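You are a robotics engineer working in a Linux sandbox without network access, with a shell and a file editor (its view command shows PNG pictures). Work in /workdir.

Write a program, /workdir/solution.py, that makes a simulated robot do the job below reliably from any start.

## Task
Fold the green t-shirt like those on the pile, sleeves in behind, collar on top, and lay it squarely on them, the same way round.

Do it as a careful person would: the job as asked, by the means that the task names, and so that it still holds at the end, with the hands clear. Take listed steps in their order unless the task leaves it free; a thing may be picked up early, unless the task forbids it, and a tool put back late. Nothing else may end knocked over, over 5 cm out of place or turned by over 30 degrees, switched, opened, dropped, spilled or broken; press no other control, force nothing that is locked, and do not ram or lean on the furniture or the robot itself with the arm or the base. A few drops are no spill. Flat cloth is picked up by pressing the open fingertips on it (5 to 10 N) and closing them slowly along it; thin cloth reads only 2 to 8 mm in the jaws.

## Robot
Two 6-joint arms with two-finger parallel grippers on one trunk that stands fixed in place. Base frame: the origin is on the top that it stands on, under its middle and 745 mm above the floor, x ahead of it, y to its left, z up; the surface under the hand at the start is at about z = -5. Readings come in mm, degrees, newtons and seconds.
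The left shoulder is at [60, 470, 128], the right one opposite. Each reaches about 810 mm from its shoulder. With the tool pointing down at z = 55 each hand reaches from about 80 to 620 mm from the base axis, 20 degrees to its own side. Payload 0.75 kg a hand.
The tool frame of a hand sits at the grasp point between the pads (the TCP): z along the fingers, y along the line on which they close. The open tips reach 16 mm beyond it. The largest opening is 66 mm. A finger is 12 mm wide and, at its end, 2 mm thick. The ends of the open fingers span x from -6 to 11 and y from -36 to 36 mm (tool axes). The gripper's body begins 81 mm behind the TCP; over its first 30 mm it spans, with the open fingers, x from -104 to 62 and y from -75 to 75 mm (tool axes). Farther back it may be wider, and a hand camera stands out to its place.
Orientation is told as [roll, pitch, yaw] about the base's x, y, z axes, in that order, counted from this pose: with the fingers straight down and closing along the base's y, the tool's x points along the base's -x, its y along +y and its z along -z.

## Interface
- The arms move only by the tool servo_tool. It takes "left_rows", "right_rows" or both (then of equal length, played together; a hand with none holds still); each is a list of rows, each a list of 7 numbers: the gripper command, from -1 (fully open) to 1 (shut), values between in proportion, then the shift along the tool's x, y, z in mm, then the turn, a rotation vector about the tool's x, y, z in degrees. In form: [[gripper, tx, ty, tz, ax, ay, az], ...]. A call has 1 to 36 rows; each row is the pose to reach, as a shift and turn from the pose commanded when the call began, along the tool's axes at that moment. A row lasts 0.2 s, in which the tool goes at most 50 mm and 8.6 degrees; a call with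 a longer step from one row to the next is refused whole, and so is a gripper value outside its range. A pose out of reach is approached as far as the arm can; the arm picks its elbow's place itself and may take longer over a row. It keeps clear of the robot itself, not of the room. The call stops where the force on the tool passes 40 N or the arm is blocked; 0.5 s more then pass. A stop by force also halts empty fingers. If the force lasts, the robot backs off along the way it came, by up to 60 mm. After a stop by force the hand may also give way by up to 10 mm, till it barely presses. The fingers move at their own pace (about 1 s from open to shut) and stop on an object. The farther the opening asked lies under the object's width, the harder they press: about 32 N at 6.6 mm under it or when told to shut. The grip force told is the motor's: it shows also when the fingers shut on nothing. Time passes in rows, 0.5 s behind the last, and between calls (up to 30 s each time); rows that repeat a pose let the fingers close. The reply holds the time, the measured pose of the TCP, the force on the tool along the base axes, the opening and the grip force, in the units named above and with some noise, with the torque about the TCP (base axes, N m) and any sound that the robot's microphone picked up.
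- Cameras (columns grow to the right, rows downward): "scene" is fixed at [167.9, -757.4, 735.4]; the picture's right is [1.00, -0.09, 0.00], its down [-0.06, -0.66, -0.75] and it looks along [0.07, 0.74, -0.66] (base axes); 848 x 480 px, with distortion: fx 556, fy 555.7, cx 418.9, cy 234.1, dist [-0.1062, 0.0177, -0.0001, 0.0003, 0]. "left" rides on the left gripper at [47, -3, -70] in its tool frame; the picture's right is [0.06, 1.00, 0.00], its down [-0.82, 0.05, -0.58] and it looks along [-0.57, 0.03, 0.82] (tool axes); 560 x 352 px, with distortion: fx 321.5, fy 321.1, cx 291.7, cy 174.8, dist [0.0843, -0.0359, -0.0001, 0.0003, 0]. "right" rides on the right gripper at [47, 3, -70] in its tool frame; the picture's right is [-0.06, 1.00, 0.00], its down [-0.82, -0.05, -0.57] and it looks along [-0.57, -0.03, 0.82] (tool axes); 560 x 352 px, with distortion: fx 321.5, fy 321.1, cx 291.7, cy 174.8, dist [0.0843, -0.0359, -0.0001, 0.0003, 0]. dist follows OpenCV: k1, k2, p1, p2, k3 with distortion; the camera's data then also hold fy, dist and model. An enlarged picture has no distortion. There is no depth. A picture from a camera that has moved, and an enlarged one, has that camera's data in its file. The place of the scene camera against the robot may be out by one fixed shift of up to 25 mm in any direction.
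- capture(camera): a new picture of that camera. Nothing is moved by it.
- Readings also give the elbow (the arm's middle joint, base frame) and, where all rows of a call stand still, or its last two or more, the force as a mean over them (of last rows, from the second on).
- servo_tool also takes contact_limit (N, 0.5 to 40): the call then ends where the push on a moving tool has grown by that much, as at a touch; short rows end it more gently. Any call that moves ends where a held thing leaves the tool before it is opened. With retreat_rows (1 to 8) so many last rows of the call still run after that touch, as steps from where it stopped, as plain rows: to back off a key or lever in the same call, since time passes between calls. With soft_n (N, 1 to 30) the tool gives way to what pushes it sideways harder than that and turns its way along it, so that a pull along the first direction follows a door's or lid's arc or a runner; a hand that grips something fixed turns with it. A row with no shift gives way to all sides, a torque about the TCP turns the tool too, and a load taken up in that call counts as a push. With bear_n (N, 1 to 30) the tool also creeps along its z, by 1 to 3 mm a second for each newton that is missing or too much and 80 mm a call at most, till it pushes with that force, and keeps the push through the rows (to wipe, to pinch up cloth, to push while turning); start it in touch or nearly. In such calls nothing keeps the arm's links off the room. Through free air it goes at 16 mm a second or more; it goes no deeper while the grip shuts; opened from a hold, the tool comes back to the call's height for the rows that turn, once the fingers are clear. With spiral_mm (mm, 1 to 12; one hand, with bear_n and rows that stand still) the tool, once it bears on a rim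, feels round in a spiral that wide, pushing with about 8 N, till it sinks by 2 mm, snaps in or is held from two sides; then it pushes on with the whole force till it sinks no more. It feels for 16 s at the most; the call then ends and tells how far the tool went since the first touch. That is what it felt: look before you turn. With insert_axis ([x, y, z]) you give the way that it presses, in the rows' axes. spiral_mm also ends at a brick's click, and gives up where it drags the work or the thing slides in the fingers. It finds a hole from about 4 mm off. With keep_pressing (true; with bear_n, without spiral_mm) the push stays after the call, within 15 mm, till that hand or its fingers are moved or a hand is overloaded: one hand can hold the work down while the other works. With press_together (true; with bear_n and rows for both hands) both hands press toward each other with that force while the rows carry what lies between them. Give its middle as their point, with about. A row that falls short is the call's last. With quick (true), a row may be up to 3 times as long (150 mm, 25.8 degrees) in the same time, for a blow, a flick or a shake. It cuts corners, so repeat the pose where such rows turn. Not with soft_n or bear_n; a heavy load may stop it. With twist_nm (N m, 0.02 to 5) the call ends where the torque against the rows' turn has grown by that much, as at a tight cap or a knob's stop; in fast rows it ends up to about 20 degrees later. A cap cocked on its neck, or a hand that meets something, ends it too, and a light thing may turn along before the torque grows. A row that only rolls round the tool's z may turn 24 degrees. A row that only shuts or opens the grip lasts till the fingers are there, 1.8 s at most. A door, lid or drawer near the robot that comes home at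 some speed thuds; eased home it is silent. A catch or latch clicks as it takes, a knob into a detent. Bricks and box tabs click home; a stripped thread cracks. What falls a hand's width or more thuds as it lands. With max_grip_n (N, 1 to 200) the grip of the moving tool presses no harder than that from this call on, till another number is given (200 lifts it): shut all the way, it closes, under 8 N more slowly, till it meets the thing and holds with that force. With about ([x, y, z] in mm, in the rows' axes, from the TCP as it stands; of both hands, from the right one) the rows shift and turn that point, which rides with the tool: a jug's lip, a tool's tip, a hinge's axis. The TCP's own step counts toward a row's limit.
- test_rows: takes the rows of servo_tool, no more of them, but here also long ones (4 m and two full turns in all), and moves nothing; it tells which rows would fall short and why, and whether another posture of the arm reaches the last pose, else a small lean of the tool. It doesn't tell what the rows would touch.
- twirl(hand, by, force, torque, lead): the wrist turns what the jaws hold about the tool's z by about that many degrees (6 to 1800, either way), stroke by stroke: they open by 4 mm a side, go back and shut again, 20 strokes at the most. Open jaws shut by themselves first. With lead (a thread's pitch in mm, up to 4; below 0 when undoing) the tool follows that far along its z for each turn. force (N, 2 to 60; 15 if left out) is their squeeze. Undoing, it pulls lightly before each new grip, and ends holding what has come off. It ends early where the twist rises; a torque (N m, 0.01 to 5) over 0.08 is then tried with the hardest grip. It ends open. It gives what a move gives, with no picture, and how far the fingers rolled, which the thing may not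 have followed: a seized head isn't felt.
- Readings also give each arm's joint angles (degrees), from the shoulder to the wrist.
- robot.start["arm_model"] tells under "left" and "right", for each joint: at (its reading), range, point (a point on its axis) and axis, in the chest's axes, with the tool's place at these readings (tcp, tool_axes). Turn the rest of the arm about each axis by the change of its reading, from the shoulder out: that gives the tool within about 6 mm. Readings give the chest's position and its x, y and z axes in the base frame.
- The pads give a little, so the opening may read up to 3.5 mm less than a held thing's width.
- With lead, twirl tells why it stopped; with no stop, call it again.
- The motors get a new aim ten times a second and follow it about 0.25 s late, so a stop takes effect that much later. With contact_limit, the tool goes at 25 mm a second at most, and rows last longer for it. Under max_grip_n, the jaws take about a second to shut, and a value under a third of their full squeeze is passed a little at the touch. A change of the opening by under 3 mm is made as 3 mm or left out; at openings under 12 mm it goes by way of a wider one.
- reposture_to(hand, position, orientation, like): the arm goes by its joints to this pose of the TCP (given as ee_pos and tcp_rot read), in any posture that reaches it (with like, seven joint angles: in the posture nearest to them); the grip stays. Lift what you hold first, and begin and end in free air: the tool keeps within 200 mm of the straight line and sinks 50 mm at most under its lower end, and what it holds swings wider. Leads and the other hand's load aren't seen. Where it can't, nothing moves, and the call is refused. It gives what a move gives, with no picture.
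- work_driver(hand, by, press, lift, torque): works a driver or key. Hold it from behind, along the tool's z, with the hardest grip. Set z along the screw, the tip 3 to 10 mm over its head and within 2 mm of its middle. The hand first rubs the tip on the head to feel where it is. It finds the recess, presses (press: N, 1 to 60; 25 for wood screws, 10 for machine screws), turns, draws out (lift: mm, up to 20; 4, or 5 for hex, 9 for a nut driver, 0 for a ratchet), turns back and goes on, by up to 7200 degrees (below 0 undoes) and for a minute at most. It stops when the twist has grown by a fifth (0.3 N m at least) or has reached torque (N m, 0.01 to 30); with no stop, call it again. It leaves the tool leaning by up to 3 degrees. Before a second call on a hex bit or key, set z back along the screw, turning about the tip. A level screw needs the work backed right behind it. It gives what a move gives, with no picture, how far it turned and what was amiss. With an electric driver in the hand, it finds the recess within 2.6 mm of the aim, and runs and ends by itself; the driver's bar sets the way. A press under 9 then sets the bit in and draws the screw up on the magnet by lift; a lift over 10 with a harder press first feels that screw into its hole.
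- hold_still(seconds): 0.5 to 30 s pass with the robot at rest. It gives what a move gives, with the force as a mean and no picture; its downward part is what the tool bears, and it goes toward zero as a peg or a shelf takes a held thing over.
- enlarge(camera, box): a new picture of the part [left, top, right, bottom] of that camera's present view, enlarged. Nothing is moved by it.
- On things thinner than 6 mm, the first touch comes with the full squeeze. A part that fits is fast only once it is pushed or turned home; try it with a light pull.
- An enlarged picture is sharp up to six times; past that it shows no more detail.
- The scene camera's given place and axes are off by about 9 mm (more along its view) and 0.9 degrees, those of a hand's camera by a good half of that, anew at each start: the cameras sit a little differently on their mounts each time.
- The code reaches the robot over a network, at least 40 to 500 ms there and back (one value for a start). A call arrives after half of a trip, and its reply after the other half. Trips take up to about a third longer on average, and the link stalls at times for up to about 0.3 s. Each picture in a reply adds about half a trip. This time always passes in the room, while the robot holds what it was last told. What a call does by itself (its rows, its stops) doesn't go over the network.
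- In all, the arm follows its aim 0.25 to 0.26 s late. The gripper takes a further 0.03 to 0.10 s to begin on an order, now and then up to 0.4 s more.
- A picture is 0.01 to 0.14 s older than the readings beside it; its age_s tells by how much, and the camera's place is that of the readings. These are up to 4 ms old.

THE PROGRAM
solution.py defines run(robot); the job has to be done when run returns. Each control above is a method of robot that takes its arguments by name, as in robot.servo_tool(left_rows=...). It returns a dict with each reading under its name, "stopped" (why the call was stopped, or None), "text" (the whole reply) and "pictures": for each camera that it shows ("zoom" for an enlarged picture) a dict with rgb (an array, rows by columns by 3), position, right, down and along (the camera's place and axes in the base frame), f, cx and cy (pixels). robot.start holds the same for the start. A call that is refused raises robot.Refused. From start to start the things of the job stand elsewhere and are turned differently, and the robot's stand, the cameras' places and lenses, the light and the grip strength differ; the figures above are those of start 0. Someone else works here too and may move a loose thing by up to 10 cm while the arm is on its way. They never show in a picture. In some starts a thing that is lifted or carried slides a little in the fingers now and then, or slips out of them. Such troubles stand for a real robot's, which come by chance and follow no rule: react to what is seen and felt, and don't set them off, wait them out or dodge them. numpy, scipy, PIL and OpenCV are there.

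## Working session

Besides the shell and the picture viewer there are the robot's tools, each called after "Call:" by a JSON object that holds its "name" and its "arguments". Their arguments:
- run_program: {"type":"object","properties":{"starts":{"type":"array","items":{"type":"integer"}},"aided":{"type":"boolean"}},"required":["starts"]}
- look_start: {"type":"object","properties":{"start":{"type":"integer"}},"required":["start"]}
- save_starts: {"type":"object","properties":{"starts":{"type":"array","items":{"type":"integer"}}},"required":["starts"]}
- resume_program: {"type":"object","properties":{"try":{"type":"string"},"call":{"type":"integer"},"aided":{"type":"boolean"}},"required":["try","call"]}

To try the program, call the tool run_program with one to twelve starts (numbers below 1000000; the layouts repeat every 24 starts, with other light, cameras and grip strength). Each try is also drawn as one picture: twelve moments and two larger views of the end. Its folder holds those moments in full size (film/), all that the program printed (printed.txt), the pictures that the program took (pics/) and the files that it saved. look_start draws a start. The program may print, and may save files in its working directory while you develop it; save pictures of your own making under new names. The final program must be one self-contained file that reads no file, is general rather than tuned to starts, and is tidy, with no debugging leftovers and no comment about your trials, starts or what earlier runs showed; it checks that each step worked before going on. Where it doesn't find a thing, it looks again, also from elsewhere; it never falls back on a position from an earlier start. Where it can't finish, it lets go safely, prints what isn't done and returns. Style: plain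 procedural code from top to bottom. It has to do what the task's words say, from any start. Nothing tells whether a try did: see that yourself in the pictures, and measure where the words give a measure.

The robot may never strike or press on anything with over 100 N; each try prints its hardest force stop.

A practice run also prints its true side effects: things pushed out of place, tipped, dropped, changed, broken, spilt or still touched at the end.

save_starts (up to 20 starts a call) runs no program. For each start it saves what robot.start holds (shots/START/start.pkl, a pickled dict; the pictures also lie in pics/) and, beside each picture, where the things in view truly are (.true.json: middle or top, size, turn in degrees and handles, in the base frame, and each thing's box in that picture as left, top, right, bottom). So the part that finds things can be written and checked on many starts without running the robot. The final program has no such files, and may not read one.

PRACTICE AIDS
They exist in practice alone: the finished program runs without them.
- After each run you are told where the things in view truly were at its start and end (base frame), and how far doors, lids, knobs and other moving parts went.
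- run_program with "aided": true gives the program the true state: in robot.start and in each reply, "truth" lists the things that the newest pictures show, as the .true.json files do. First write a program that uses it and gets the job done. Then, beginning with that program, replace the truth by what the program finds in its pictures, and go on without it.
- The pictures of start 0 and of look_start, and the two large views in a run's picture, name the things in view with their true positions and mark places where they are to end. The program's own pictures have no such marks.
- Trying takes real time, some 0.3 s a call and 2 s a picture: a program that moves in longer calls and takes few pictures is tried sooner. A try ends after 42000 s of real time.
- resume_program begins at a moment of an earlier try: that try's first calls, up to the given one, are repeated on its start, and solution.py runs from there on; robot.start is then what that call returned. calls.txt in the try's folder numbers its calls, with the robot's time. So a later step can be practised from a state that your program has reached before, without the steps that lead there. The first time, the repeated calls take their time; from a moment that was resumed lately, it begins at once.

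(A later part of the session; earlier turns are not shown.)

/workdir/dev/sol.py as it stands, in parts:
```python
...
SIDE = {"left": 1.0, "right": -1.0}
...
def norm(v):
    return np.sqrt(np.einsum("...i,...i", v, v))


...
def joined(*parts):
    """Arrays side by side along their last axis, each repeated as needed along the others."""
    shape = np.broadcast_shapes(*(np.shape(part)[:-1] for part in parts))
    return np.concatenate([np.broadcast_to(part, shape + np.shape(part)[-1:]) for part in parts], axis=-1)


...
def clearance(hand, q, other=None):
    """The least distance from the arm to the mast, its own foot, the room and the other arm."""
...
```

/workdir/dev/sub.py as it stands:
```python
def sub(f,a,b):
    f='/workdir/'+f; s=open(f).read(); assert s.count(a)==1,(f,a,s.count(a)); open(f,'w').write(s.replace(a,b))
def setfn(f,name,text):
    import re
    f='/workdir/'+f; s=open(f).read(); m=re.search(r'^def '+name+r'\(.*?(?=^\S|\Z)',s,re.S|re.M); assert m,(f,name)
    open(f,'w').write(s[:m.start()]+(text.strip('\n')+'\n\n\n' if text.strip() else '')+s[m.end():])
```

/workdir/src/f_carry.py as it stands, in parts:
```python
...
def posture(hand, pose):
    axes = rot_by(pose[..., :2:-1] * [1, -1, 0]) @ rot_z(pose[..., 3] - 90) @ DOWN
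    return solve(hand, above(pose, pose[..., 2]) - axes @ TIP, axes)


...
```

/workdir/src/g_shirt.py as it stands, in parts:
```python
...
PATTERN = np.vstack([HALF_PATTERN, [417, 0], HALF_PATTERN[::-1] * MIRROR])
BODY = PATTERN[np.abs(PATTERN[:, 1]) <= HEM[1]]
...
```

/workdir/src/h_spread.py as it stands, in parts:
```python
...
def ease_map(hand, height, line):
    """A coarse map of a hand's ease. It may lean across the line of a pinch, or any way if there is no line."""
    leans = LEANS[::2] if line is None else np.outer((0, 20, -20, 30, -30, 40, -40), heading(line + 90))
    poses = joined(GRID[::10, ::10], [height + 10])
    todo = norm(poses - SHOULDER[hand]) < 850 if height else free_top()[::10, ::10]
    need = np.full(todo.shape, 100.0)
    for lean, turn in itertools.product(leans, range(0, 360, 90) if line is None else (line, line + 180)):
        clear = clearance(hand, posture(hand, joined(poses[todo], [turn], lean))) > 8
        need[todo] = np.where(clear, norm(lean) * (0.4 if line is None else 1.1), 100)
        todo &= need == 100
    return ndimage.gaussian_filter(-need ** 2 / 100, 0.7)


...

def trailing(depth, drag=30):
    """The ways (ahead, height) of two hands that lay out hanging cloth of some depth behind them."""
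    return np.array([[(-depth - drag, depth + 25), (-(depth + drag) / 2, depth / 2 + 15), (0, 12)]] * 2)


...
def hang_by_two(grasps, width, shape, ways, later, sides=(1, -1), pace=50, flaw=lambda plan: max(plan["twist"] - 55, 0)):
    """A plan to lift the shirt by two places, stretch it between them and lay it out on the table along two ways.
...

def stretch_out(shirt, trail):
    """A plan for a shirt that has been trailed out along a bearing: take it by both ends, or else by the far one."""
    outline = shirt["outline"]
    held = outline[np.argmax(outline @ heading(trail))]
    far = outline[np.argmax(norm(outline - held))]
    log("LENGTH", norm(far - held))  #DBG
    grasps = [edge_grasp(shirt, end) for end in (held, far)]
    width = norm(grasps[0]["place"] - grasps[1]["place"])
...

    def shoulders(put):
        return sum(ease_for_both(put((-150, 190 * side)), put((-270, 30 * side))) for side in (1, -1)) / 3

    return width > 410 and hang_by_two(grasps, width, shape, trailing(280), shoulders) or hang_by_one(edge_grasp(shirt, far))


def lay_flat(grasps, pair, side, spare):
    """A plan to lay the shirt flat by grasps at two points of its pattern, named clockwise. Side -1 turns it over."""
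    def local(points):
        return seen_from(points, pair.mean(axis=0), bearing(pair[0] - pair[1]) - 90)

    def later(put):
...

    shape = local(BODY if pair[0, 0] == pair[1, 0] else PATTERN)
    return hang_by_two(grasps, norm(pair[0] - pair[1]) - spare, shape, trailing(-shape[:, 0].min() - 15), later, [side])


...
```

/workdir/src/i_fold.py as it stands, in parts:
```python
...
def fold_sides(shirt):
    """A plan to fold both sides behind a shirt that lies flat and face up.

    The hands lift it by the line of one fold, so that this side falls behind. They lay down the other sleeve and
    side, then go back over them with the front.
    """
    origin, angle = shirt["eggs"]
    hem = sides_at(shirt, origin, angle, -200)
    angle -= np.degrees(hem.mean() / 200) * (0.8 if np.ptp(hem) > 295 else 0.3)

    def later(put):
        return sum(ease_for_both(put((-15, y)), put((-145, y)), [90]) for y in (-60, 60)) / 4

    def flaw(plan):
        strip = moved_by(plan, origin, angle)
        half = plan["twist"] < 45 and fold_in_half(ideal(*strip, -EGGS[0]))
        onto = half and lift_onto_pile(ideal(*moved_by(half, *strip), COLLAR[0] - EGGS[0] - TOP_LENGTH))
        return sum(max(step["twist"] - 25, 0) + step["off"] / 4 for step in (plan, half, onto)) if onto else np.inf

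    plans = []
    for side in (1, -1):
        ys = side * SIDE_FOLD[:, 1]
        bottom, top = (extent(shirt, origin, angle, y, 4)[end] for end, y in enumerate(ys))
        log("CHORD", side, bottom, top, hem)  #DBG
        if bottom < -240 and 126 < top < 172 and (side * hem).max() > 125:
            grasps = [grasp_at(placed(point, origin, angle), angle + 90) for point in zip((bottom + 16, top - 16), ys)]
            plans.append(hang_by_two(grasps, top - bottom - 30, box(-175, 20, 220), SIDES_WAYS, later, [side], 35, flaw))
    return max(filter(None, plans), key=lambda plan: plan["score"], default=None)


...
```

```bash
cd /workdir && export OMP_NUM_THREADS=1; python3 - <<'E'
exec(open('dev/sub.py').read())
H,F,I,J,G='src/h_spread.py','src/f_carry.py','src/i_fold.py','src/j_main.py','src/g_shirt.py'
sub(H,'''        clear = clearance(hand, posture(hand, joined(poses[todo], [turn], lean))) > 8
        need[todo] = np.where(clear,''','''        q = posture(hand, joined(poses[todo], [turn], lean))
        behind_mast = (np.abs(q[:, 0]) > 103) & (SIDE[hand] * poses[todo, 1] < 0)
        need[todo] = np.where((clearance(hand, q) > 8) & ~behind_mast,''')
E
dev/build.sh; time WHY=1 timeout 200 python3 dev/ideal.py 12,15,3,18 "range(4)" | cut -c1-230
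```

```text
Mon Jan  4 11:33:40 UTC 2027
12 shake(55,0,3s) stretch2(55,-78,2s) shake(85,0,2s) FAILED {mast: 42, lpinch: 7, all: 6, r2:q6: 4, r3:q5>: 3, rpinch: 2, r2: 2, r3:q1<: 1} OPTION shoulders -1 None OPTION right side -1 None OPTION collar -1 None OPTION shoulders 
12 shake(55,0,0s) stretch2(30,-118,1s) shake(55,0,1s) FAILED {mast: 36, lpinch: 7, all: 4, r4:q6: 1} OPTION shoulders -1 None OPTION collar -1 None OPTION shoulders 1 None OPTION collar 1 None
12 shake(55,0,0s) stretch2(55,-80,1s) again(70,-7,1s) shake(55,0,1s) FAILED {r3:q5>: 8, lpinch: 5, all: 2, r2:q6: 2, r3:q1<: 1, r3:q1>: 1} OPTION shoulders 1 None OPTION right side 1 None OPTION collar 1 None
12 shake(55,0,0s) stretch2(55,-77,1s) again(40,-83,1s) shake(55,0,2s) FAILED {r2:q6: 2, lpinch: 1, r3:q6: 1} OPTION shoulders 1 None OPTION collar 1 None OPTION shoulders -1 None OPTION collar -1 None
15 shake(55,0,3s) stretch2(55,-78,2s) shake(55,0,4s) FAILED {mast: 175, all: 30, l5:hit: 18, lpinch: 9, r3:q1<: 6, l6:hit: 4, r2:q6: 4, l3: 4, l2: 4} OPTION shoulders -1 None OPTION right side -1 None OPTION collar -1 None OPTION 
15 shake(55,0,0s) stretch2(70,-120,1s) shake(55,0,1s) FAILED {lpinch: 2, r2:q6: 2} OPTION left side -1 None OPTION left side 1 None
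15 shake(55,0,0s) stretch2(55,-79,1s) again(70,-10,1s) shake(85,0,1s) FAILED {mast: 103, all: 13, lpinch: 5, r3:q5>: 4, r3:q1<: 1, r3:q1>: 1, r2: 1} OPTION shoulders 1 None OPTION right side 1 None OPTION collar 1 None
15 shake(55,0,0s) stretch2(55,-79,1s) again(55,-130,1s) shake(55,0,3s) FAILED {mast: 180, all: 34, r2:q6: 17, l3: 15, l3:hit: 9, r3:q6: 6, r3:q5>: 4, l2:q6: 3, l5: 3} OPTION shoulders 1 None OPTION left side 1 None OPTION collar 1
3 shake(55,0,3s) stretch2(40,-55,2s) shoulders(55,-134,3s) sides(10,-40,3s) in(40,0,0s) onto(30,0,1s)
3 shake(55,0,0s) stretch2(70,-45,1s) shake(55,0,2s) FAILED {l3: 8, l6:hit: 7, lpinch: 5, all: 5, arms: 4, l3:hit: 4, r2:q6: 2} OPTION shoulders -1 None OPTION left side -1 None OPTION collar -1 None OPTION shoulders 1 None OPTION 
3 shake(55,0,0s) stretch2(40,-55,1s) again(55,35,1s) shake(55,0,1s) FAILED {l3: 8, all: 4, r6: 4, lpinch: 3, l6: 2, arms: 2, r6:q6: 1, r3:q6: 1, l2:q6: 1} OPTION shoulders 1 None OPTION right side 1 None OPTION collar 1 None
3 shake(55,0,0s) stretch2(40,-56,1s) again(55,-48,1s) shake(55,0,2s) FAILED {l3: 8, mast: 7, all: 6, r6: 4, l1:hit: 2, l1:q6: 2, r3:q6: 2, r2:q6: 2, l3:hit: 1} OPTION shoulders 1 None OPTION left side 1 None OPTION collar 1 None
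18 shake(40,0,3s) stretch2(40,-43,3s) shake(40,0,0s) FAILED {lpinch: 4, r2:q6: 2} OPTION right side -1 None OPTION right side 1 None
18 shake(40,0,0s) stretch2(40,-43,1s) shake(40,0,3s) FAILED {mast: 9, lpinch: 5, all: 5, r6: 4, l3: 3, l6: 2, l3:q6: 2, l6:hit: 1, l3:hit: 1} OPTION shoulders -1 None OPTION left side -1 None OPTION collar -1 None OPTION shoulders
18 shake(40,0,0s) stretch2(40,-40,1s) shake(40,0,0s) FAILED {lpinch: 2, r2:q6: 2} OPTION right side 1 None
18 shake(40,0,0s) stretch2(40,-40,1s) again(40,6,1s) collar(55,-88,2s) shake(40,0,48s) FAILED {r8: 1381, arms: 618, r9: 293, mast: 112, all: 106, r8:hit: 42, r10: 30, lpinch: 21, r9:hit: 18} CHORD 1 -246.38129524184816 143.7739847
real	1m23.381s
user	2m2.095s
sys	0m1.048s
```

```bash
cd /workdir && export OMP_NUM_THREADS=1; python3 - <<'E'
exec(open('dev/sub.py').read())
H,F,I,J,G='src/h_spread.py','src/f_carry.py','src/i_fold.py','src/j_main.py','src/g_shirt.py'
sub(H,'< 850 if height else','< 850 if line is None else')
setfn(H,'trailing','''
def trailing(depth, short=0):
    """The ways (ahead, height) of two hands that lay out hanging cloth of some depth, or short of its lowest part."""
    run = depth + 30 - short
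    return np.array([[(-run, depth + 25), (-run, run + 10) if short else (-run / 2, run / 2), (0, 12)]] * 2)
''')
sub(H,'''    shape = local(BODY if pair[0, 0] == pair[1, 0] else PATTERN)
    return hang_by_two(grasps, norm(pair[0] - pair[1]) - spare, shape, trailing(-shape[:, 0].min() - 15), later, [side])
''','''    width, depth, sideways = norm(pair[0] - pair[1]) - spare, -local(PATTERN)[:, 0].min() - 15, pair[0, 0] != pair[1, 0]
    plans = [hang_by_two(grasps, width, local(PATTERN if sideways else BODY), trailing(depth), later, [side])]
    if sideways and not (plans[0] and plans[0]["score"] > -40):
        plans.append(hang_by_two(grasps, width, local(BODY), trailing(depth, 140), later, [side]))
    return best_of(plans)
''')
sub(H,'''def stretch_out(''','''def best_of(plans):
    return max(filter(None, plans), key=lambda plan: plan["score"], default=None)


def stretch_out(''')
sub(I,'max(filter(None, plans), key=lambda plan: plan["score"], default=None)','best_of(plans)')
E
dev/build.sh; time WHY=1 timeout 200 python3 dev/ideal.py 12,15 "range(8)" | cut -c1-330
```

```text
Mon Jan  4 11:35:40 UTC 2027
12 shake(55,0,3s) stretch2(55,-79,2s) again(10,-31,2s) shake(55,0,1s) FAILED {mast: 13, lpinch: 5, r5: 4, all: 2} OPTION shoulders 1 None OPTION left side 1 None OPTION collar 1 None
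12 shake(55,0,0s) stretch2(30,-90,1s) again(40,-18,1s) left(40,-70,2s) shake(40,0,2s) FAILED {mast: 90, all: 10, lpinch: 6, rpinch: 2, l2:q6: 2} OPTION shoulders -1 None OPTION right side -1 None OPTION collar -1 None OPTION shoulders 1 None OPTION right side 1 None OPTION collar 1 None
12 shake(55,0,0s) stretch2(55,-78,1s) again(70,-7,1s) shake(85,0,1s) FAILED {mast: 9, r3:q5>: 8, lpinch: 7, all: 4, l3: 4, r3:q1<: 1, r3:q1>: 1, r2: 1} OPTION shoulders 1 None OPTION right side 1 None OPTION collar 1 None
12 shake(55,0,0s) stretch2(55,-78,1s) again(40,-89,1s) shake(55,0,1s) FAILED {lpinch: 5, r3:q6: 1, r4:q6: 1} OPTION shoulders 1 None OPTION collar 1 None OPTION shoulders -1 None OPTION collar -1 None
12 shake(55,0,0s) stretch2(55,-75,1s) again(10,-31,1s) shake(55,0,2s) FAILED {mast: 23, lpinch: 9, l3: 8, all: 6, r3:q5>: 4, r5: 4, r4:q6: 1} OPTION shoulders 1 None OPTION left side 1 None OPTION collar 1 None OPTION shoulders -1 None OPTION left side -1 None OPTION collar -1 None
12 shake(55,0,0s) stretch2(55,-77,1s) again(40,-90,1s) shake(55,0,1s) FAILED {lpinch: 5, r3:q6: 1, r4:q6: 1} OPTION shoulders 1 None OPTION collar 1 None OPTION shoulders -1 None OPTION collar -1 None
12 shake(55,0,0s) stretch2(55,-76,1s) left(40,-51,1s) shake(40,0,2s) FAILED {mast: 90, all: 10, l2:q6: 3} OPTION right side -1 None OPTION right side 1 None
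12 shake(55,0,0s) stretch2(10,-90,1s) again(10,-18,1s) shake(55,0,1s) FAILED {mast: 18, lpinch: 5, r3:q5>: 4, r5: 4, all: 3, r4:q6: 2} OPTION shoulders 1 None OPTION left side 1 None OPTION collar 1 None
15 shake(55,0,3s) stretch2(30,-25,2s) again(20,-30,3s) shake(55,0,3s) FAILED {l5:hit: 20, mast: 19, all: 12, l6:hit: 10, l2:hit: 7, l3: 6, lpinch: 5, r3:q6: 2, r4:q6: 2} OPTION shoulders 1 None OPTION left side 1 None OPTION collar 1 None
15 shake(55,0,0s) stretch2(10,-36,0s) again(40,-48,2s) left(40,-40,1s) sides(10,-52,3s) in(40,0,0s) onto(20,0,1s)
15 shake(55,0,0s) stretch2(30,-26,1s) again(55,27,2s) shake(55,0,1s) FAILED {mast: 99, l3: 20, all: 16, lpinch: 6, r3:q6: 6, r4:hit: 1} OPTION shoulders 1 None OPTION right side 1 None OPTION collar 1 None
15 shake(55,0,0s) stretch2(30,-26,0s) again(40,-42,2s) shake(55,0,2s) FAILED {mast: 108, all: 21, l5:hit: 10, l6:hit: 6, lpinch: 5, l3:hit: 4, l3: 3, l3:q5<: 2, l5:q5<: 2} OPTION shoulders 1 None OPTION collar 1 None OPTION shoulders -1 None OPTION collar -1 None
15 shake(55,0,0s) stretch2(30,-26,0s) again(10,-28,3s) shake(55,0,3s) FAILED {mast: 123, all: 24, l3: 24, lpinch: 9, l5:hit: 8, l6:hit: 8, l2:hit: 2, l1: 1, l1:q3<: 1} OPTION shoulders 1 None OPTION left side 1 None OPTION collar 1 None OPTION shoulders -1 None OPTION left side -1 None OPTION collar -1 None
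15 shake(55,0,0s) stretch2(30,-24,0s) again(40,-44,2s) shoulders(55,-135,3s) shake(55,0,4s) FAILED {mast: 428, all: 57, l5:hit: 16, l3: 15, lpinch: 12, l6:hit: 3, r3:q6: 3, l5: 3, l1:hit: 2} OPTION shoulders -1 None OPTION hem -1 None OPTION left side -1 None OPTION right side -1 None OPTION collar -1 None OPTION shoulders 1 Non
15 shake(55,0,0s) stretch2(40,-24,1s) again(0,-50,2s) shake(85,0,4s) FAILED {l6:hit: 20, all: 14, l3: 11, r3:q6: 7, r2:q6: 7, l5: 6, lpinch: 5, l3:q6: 4, mast: 4} OPTION shoulders 1 None OPTION right side 1 None OPTION collar 1 None
15 shake(55,0,0s) stretch2(30,-26,1s) again(40,-42,2s) shoulders(55,-137,4s) shake(55,0,6s) FAILED {mast: 456, all: 66, l3: 29, l5:hit: 17, r3:q6: 12, lpinch: 10, l6:hit: 7, l1:hit: 2, l5:q3<: 1} OPTION shoulders -1 None OPTION hem -1 None OPTION left side -1 None OPTION right side -1 None OPTION collar -1 None OPTION shoulders 
real	1m6.095s
user	1m40.671s
sys	0m1.187s
```

```bash
cd /workdir; wc -l src/*; cat dev/build.sh; cat src/j_main.py; cat dev/e11.py
```

```text
   85 src/a_head.py
  100 src/b_arm.py
  109 src/c_move.py
  198 src/d_cam.py
  167 src/e_survey.py
  185 src/f_carry.py
  275 src/g_shirt.py
  266 src/h_spread.py
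  142 src/i_fold.py
   55 src/j_main.py
 1582 total
#!/bin/bash
# usage: build.sh [experiment file] ; with 'final' strips debugging
cd /workdir
if [ "$1" = final ]; then cat src/*.py | grep -v '#DBG' > solution.py
else cat src/a_*.py dev/dbg.py $(ls src/*.py | grep -v src/a_) $1 > solution.py; fi
cat src/a_*.py dev/dbg.py $(ls src/*.py | grep -v src/a_) > dev/sol.py
python3 -m py_compile solution.py; date
# ---------------------------------------------------------------- the job

def ways_on(shirt, last):
    """Named plans for the shirt as it lies, those first that bring it farthest. A plan may be missing."""
    folded = measure(shirt)
    if folded and folded["bottom"] < -235:
        yield "in half", fold_in_half(folded)
    elif folded and -100 < folded["bottom"] < -35:
        yield "onto the pile", lift_onto_pile(folded)
    if shirt["eggs"] and shirt["area"] > 113000:
        yield "sides in", fold_sides(shirt)
    if "trail" in last:
        yield "stretch", stretch_out(shirt, last["trail"])
    if not folded:
        yield from ways_to_flatten(shirt)


def next_step(shirt, last, names):
    """The name and plan of the next step. What has been tried again and again gives way to something else."""
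    stuck = len(names) > 8 and not {"shake", "sides in"} & set(names[-9:])
    for name, plan in () if stuck else ways_on(shirt, last):
        if plan and name != last.get("name") and names[-2:] != [name] * 2 or plan and name == "stretch" and names[-3:] != [name] * 3:
            return name, plan
    for plan in filter(None, ways_to_shake_out(shirt, last)):
        return "shake", plan
    raise Trouble("the shirt lies where the hands cannot pick it up")


def fold_and_pile():
    near, last, names = survey(), {}, []
    while len(names) < 70:
        bare, shirt = pile_is_bare(), see_shirt(near)
        if bare and not shirt:
            raise Trouble("the shirt is not to be seen on the table")
        name, plan = next_step(shirt, last, names) if shirt else ("shake", off_the_pile())
        if not plan:
            raise Trouble("the shirt lies on the pile, but not squarely, and cannot be taken off")
        names.append(name)
        if hook(name, plan): return  #DBG
        if carry_out(plan):
            near, last = plan["middle"], dict(plan, name=name)
            if name == "onto the pile" and misfit_on_pile(shirt) < GOOD:
                return
    raise Trouble("the shirt has not come to lie neatly folded on the pile")


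def run(robot):
    wake_up(robot)
    try:
        fold_and_pile()
        print("The shirt is folded and lies on the pile.")
    except (Trouble, robot.Refused) as trouble:
        log("Trouble", trouble)  #DBG
        print(f"Not done: {trouble}.")
        let_go(HANDS)
T0=time.time(); GOOD=-1; LAG=0.13*(START//2%2); LIMIT=105
def hook(name,plan):
    t=(time.time()-T0)/60; DBG["plan"]=plan
    if t>LIMIT+25 or t>LIMIT and name not in ("sides in","in half","onto the pile","toward the pile") or t>LIMIT-35 and DBG.get("name")=="onto the pile" and name=="shake": return True
    DBG["name"]=name; log("STEP",name.replace(" the pile","").replace(" ","")+(str(len(plan["grasps"])) if name=="stretch" else ""),True); log("twist",plan["twist"],"score",plan.get("score"),"min",round(t),"LAG",LAG)
run=guarded(run)
```

```bash
cd /workdir; cat src/h_spread.py
```

```text
# ---------------------------------------------------------------- spreading the shirt out

ROOMY = np.array([300.0, 0.0])  # where both hands move most freely


def ease_map(hand, height, line):
    """A coarse map of a hand's ease. It may lean across the line of a pinch, or any way if there is no line."""
    leans = LEANS[::2] if line is None else np.outer((0, 20, -20, 30, -30, 40, -40), heading(line + 90))
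    poses = joined(GRID[::10, ::10], [height + 10])
    todo = norm(poses - SHOULDER[hand]) < 850 if line is None else free_top()[::10, ::10]
    need = np.full(todo.shape, 100.0)
    for lean, turn in itertools.product(leans, range(0, 360, 90) if line is None else (line, line + 180)):
        q = posture(hand, joined(poses[todo], [turn], lean))
        behind_mast = (np.abs(q[:, 0]) > 103) & (SIDE[hand] * poses[todo, 1] < 0)
        need[todo] = np.where((clearance(hand, q) > 8) & ~behind_mast, norm(lean) * (0.4 if line is None else 1.1), 100)
        todo &= need == 100
    return ndimage.gaussian_filter(-need ** 2 / 100, 0.7)


def ease(hand, points, height=0, line=None):
    """Zero where a hand gets with its fingers upright, and down to -100 the more it has to lean to get there."""
    key = hand, 140 * round(height / 140), None if line is None else round(line / 15) % 12 * 15
    if key not in world:
        world[key] = ease_map(*key)
    return ndimage.map_coordinates(world[key], (points.T + EXTENT) / (10 * CELL), order=1, cval=-100)


def ease_for_both(first, second, turns=(0, 45, 90, 135)):
    """The ease of two pinches, whichever hand does which. They may be turned so far against the line between them."""
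    def best(hand, points):
        return np.max([ease(hand, points, 0, bearing(first[0] - second[0]) + turn) for turn in turns], axis=0)

    return np.max([best("left", left) + best("right", right) - 0.2 * np.maximum(0, 40 + right[:, 1] - left[:, 1])
                   for left, right in ((first, second), (second, first))], axis=0)


def sites(shape, reach, angles=range(0, 360, 10)):
    """Scores, places and angles at which a shape fits on the table and is in reach, the best first."""
    footprint = np.vstack([rim_of(shape, 60), rim_of((shape + shape.mean(axis=0)) / 2, 90)])
    room = np.minimum(depth_in(world["top"]), 3 * depth_in(~pile_cells(8))).clip(None, 50)
    lattice = GRID[::10, ::10][world["top"][::10, ::10]]
    found = []
    for angle in angles:
        fit = at(room, lattice[:, None] + placed(footprint, 0, angle))
        fit = fit.mean(axis=1) + 0.6 * fit.min(axis=1)
        fit -= np.maximum(inside(shape.astype(np.float32), seen_from(0, lattice, angle)) + 65, 0) ** 2 / 40
        fits = fit >= min(-40, fit.max())
        score = fit[fits] + reach(lambda point: placed(point, lattice[fits], angle))
        found.append(joined(score[:, None], lattice[fits], [angle]))
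    found = np.vstack(found)
    found = found[found[:, 0] > -150]
    while len(found):
        score, *origin, angle = found[found[:, 0].argmax()]
        yield score, np.array(origin), angle
        found = found[(norm(found[:, 1:3] - origin) > 35) | (np.abs(wrap(found[:, 3] - angle)) > 15)]


def edge_grasp(shirt, point, inset=16, line=None):
    """A pinch just inside a point of the shirt's outline, along a line or else inward."""
    cloth = GRID[shirt["mask"]]
    inward = unit(cloth[norm(cloth - point) < 45].mean(axis=0) - point)
    return grasp_at(point + inset * inward, bearing(inward) if line is None else line, 90, choices=4)


def corner_near(shirt, place, outward, within=45):
    """The point of the outline, near a place, that reaches farthest in a direction."""
    outline = shirt["outline"]
    distances = norm(outline - place)
    return outline[np.argmax(outline @ unit(outward) - 0.3 * distances - 5 * np.maximum(distances - within, 0))]


def hang_by_one(grasp):
    """A plan to lift the shirt by one place till it hangs free, and to trail it out on the table."""
    length = 500
    shape = np.array([(0, 20), (-420, 105), (-length, 90), (-length, -90), (-420, -105), (0, -20)])
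    for hand in sorted(HANDS, key=lambda hand: norm(grasp["place"] - SHOULDER[hand][:2])):
        if not pinch_poses(hand, grasp):
            continue
        found = sites(shape, lambda put: ease(hand, put((0, 0))) + ease(hand, put((-length, 0)), length)
                      + 2 * ease_for_both(put((0, 0)), put((30 - length, 0))))
        for _, end, angle in itertools.islice(found, 100):
            begin = placed((-length - 10, 0), end, angle)
            turn = wrap(angle - grasp["line"] + 180)
            stops = [(*grasp["place"], grasp["height"] + 60, 0), (*(0.6 * grasp["place"] + 0.4 * begin), 330, 0.4 * turn),
                     (*begin, length + 30, turn), (*(begin + end) / 2, length / 2 + 20, turn), (*end, 12, turn)]
            plan = plan_carry({hand: grasp}, {hand: stops}, (35, 80, 80, 50, 50), 3)
            if plan:
                return dict(plan, trail=angle, middle=(begin + end) / 2)
    return None


def trailing(depth, short=0):
    """The ways (ahead, height) of two hands that lay out hanging cloth of some depth, or short of its lowest part."""
    run = depth + 30 - short
    return np.array([[(-run, depth + 25), (-run, run + 10) if short else (-run / 2, run / 2), (0, 12)]] * 2)


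def stops_on(way, end, angle, turn=0):
    return [(*(end + ahead * heading(angle)), height, turn) for ahead, height in way]


def lay_at(grasps, ends, turn, angle, ways, pace):
    """A plan for the hands to lift cloth, turn it and follow their ways, which lead along a bearing to their ends."""
    places = np.array([grasp["place"] for grasp in grasps.values()])
    begins, top, middle = ends + ways[:, 0, :1] * heading(angle), ways[0, 0, 1] + 7, places.mean(axis=0)
    shares, options = np.array([[0.2], [0.6]]), []
    straight = middle + shares * (begins.mean(axis=0) - middle)
    for detour in (0, 0.3, 0.6, 1):
        swung = placed((places - middle)[:, None], straight + detour * (ROOMY - straight), shares[:, 0] * turn)
        stops = {hand: [(*places[i], 60, 0), (*swung[i, 0], 0.8 * top, 0.2 * turn), (*swung[i, 1], top + 10, 0.6 * turn),
                        (*begins[i], top, turn)] + stops_on(ways[i], ends[i], angle, turn) for i, hand in enumerate(grasps)}
        reach = sum(ease(hand, points, top).sum() for hand, points in zip(grasps, swung))
        options.append((reach - 11 * detour + 30 * passes_mast(stops, 100) + 300 * passes_mast(stops), stops))
    stops = max(options, key=lambda option: option[0])[1]
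    return plan_carry(grasps, stops, [35, 1.5 * pace, 1.5 * pace, 1.2 * pace, 8] + [pace] * (len(ways[0]) - 1), 4)


def hang_by_two(grasps, width, shape, ways, later, sides=(1, -1), pace=50, flaw=lambda plan: max(plan["twist"] - 55, 0)):
    """A plan to lift the shirt by two places, stretch it between them and lay it out on the table along two ways.

    The shape that it takes lies behind the grasps (x below zero), which end at y = +-width / 2; a side of -1 mirrors it.
    Later tells the ease of the next pinch, given a function that puts points of the shape where they come to lie.
    A plan's flaw is taken off its score.
    """
    options, ends = [], np.array([(0, width / 2), (0, -width / 2)])
    for hands, side in itertools.product((HANDS, HANDS[::-1]), sides):
        def reach(put):
            backs = [put(side * end + (way[:, 0].min(), 0)) for end, way in zip(ends, ways)]
            now = sum(ease(hand, put(side * end)) + ease(hand, back, ways[0, 0, 1]) for hand, end, back in zip(hands, ends, backs))
            low, high = (from_mast(*(above(back, height) for back in backs)) for height in (100, ways[0, 0, 1]))
            return 3 * now + np.minimum(low - 60, 0) / 3 - 200 * (high < 25) + 2 * later(lambda point: put(np.multiply(point, (1, side))))

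        if all(pinch_poses(hand, grasp) for hand, grasp in zip(hands, grasps)):
            across = bearing(grasps[0]["place"] - grasps[1]["place"]) - 90 * side
            found = itertools.islice(sites(shape * [1, side], reach, across + np.arange(-160, 161, 10)), 100)
            options += [(score + DICE.uniform(0, 4), origin, angle, angle - across, hands, side) for score, origin, angle in found]
    best, bar = None, -150
    for score, origin, angle, turn, hands, side in sorted(options, reverse=True):
        plan = score > bar and lay_at(dict(zip(hands, grasps)), placed(side * ends, origin, angle), turn, angle, ways, pace)
        if plan:
            plan.update(middle=origin + shape[:, 0].mean() * heading(angle), score=score - flaw(plan))
            if plan["score"] > (best["score"] if best else -150):
                best = plan
            bar = max(bar, plan["score"]) + 6
    return best


def best_of(plans):
    return max(filter(None, plans), key=lambda plan: plan["score"], default=None)


def stretch_out(shirt, trail):
    """A plan for a shirt that has been trailed out along a bearing: take it by both ends, or else by the far one."""
    outline = shirt["outline"]
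    held = outline[np.argmax(outline @ heading(trail))]
    far = outline[np.argmax(norm(outline - held))]
    log("LENGTH", norm(far - held))  #DBG
    grasps = [edge_grasp(shirt, end) for end in (held, far)]
    width = norm(grasps[0]["place"] - grasps[1]["place"])
    shape = np.array([(0, 0.52), (-150, 0.42), (-290, 0.22), (-290, -0.22), (-150, -0.42), (0, -0.52)]) * (1, width)

    def shoulders(put):
        return sum(ease_for_both(put((-150, 190 * side)), put((-270, 30 * side))) for side in (1, -1)) / 3

    return width > 410 and hang_by_two(grasps, width, shape, trailing(280), shoulders) or hang_by_one(edge_grasp(shirt, far))


def lay_flat(grasps, pair, side, spare):
    """A plan to lay the shirt flat by grasps at two points of its pattern, named clockwise. Side -1 turns it over."""
    def local(points):
        return seen_from(points, pair.mean(axis=0), bearing(pair[0] - pair[1]) - 90)

    def later(put):
        return np.max([ease_for_both(*map(put, local(SIDE_FOLD * (1, side))), [90]) for side in (1, -1)], axis=0)

    width, depth, sideways = norm(pair[0] - pair[1]) - spare, -local(PATTERN)[:, 0].min() - 15, pair[0, 0] != pair[1, 0]
    plans = [hang_by_two(grasps, width, local(PATTERN if sideways else BODY), trailing(depth), later, [side])]
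    if sideways and not (plans[0] and plans[0]["score"] > -40):
        plans.append(hang_by_two(grasps, width, local(BODY), trailing(depth, 140), later, [side]))
    return best_of(plans)


def lay_by(shirt, places, pair, side):
    """A plan to lay the shirt flat by two places on its outline, which are two given points of its pattern."""
    line, inset = bearing(places[0] - places[1]), 12 if pair[0, 0] > SEAM[0] else 16
    spare = 10 if pair[0, 0] > SEAM[0] else np.clip(norm(pair[0] - pair[1]) - norm(places[0] - places[1]), 28, 45)
    return lay_flat([edge_grasp(shirt, place, inset, line) for place in places], pair, side, spare)


def open_places(shirt, lie, pair):
    """Where two points of the pattern are on the shirt's outline, if both lie open there."""
    layers, places = layers_of(lie), on_table(pair, lie)
    for point, place in zip(pair, places):
        if sum(inside(layer, place)[0] > -12 for layer in layers) > 1 and abs(point @ heading(lie[3]) - lie[4]) > 50:
            return None
    if pair[0, 0] > SEAM[0]:
        found = np.array([corner_near(shirt, place, np.zeros(2)) for place in places])
        neck_shows = at(shirt["outside"], on_table(np.array([NECK, NECK * MIRROR]), lie)).max() < 14
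        return found if neck_shows and norm(found - places).max() < 22 else None
    found = np.array([corner_near(shirt, place, place - shirt["middle"]) for place in places])
    return found if norm(found - places).max() < 65 and abs(norm(found[0] - found[1]) - norm(places[0] - places[1])) < 75 else None


def lays_from(shirt, lie, side):
    """Plans to lay a shirt whose lie is known flat, the best first. Side -1 turns it over.

    Cloth that is turned over in the fingers leaves a flap beyond them, so pinches that are not turned count for more.
    """
    pairs = {"shoulders": (SHOULDERS, 80, 25), "hem": ((HEM * MIRROR, HEM), 65, 50),
             "left side": ((HEM, SLEEVE_TIP), 35, 0), "right side": ((SLEEVE_TIP * MIRROR, HEM * MIRROR), 35, 0),
             "collar": ((NECK, NECK * MIRROR), 10, -30)}
    plans = []
    for name, (pair, *merits) in pairs.items():
        places = open_places(shirt, lie, np.array(pair))
        plan = places is not None and lay_by(shirt, places, np.array(pair), side)
        if plan:
            turned = np.mean([(len(lie) > 3 and point @ heading(lie[3]) > lie[4]) != (side < 0) for point in pair])
            merit = np.interp(turned, (0, 1), merits) - norm(places - on_table(np.array(pair), lie)).mean() / 2
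            plans.append((DICE.uniform(0, 10) + merit + plan["score"], name, plan))
        if places is not None: log("OPTION", name, side, plan and np.array([turned, merit, plan["score"], plan["twist"]]))  #DBG
    return [item[1:] for item in sorted(plans, reverse=True)]


def lay_again(shirt, lie, side):
    """A plan to take a shirt with one fold by that fold's ends and lay it with its shoulders in reach. Side -1 turns it over."""
    x, y = seen_from(shirt["outline"], 0, lie[2] + lie[3]).T
    grasps = [edge_grasp(shirt, shirt["outline"][np.argmax(end * y + 1.5 * x)]) for end in (1, -1)]
    first, second = (grasp["place"] for grasp in grasps)
    shape, shoulders = (seen_from(points, (first + second) / 2, bearing(first - second) - 90)
                        for points in (corners_of(shirt), on_table(SHOULDERS, lie)))
    return norm(first - second) > 350 and hang_by_two(grasps, norm(first - second), shape, trailing(-shape[:, 0].min()),
                                                      lambda put: ease_for_both(*map(put, shoulders)), [side])


def ways_to_flatten(shirt):
    """Named plans to lay the shirt flat, face up if that can be done, by places that its print, outline or hem tell."""
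    lie, hem = recognise(shirt), find_hem(shirt)
    if lie is not None:
        side = 1 if lies_face_up(shirt, lie) else -1
        lays = lays_from(shirt, lie, side)
        if len(lie) > 3 and open_places(shirt, lie, SHOULDERS) is not None:
            upward = side * np.sign(lie[4] - SHOULDERS.mean(axis=0) @ heading(lie[3]))
            if upward < 0 or "shoulders" not in dict(lays):
                yield "again", lay_again(shirt, lie, upward)
        yield from lays
    if shirt["eggs"]:
        yield from lays_from(shirt, np.r_[placed(-EGGS, *shirt["eggs"]), shirt["eggs"][1]], 1)
    if hem is not None:
        wide, printed = shirt["area"] > 90000, len(shirt["print"]) > 60
        for way in (1, -1) if not wide else (1,) if printed else (-1, 1):
            yield "edge", lay_by(shirt, hem[::-1], np.array([HEM * MIRROR, HEM]), way)
    if lie is not None and not (side > 0 and shirt["area"] > 95000):
        yield from lays_from(shirt, lie, -side)


def ways_to_shake_out(shirt, last):
    """Plans to hang the shirt from a place that sticks out, away from where two hands held it last."""
    held = [way[-1][:2] for way in last["poses"].values()] if len(last.get("poses", ())) == 2 else []

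    def merit(corner):
        return DICE.uniform(0, 15) + norm(corner - shirt["middle"]) + min([200] + [norm(corner - end) for end in held])

    for corner in sorted(corners_of(shirt), key=merit, reverse=True):
        yield hang_by_one(edge_grasp(shirt, corner))
```

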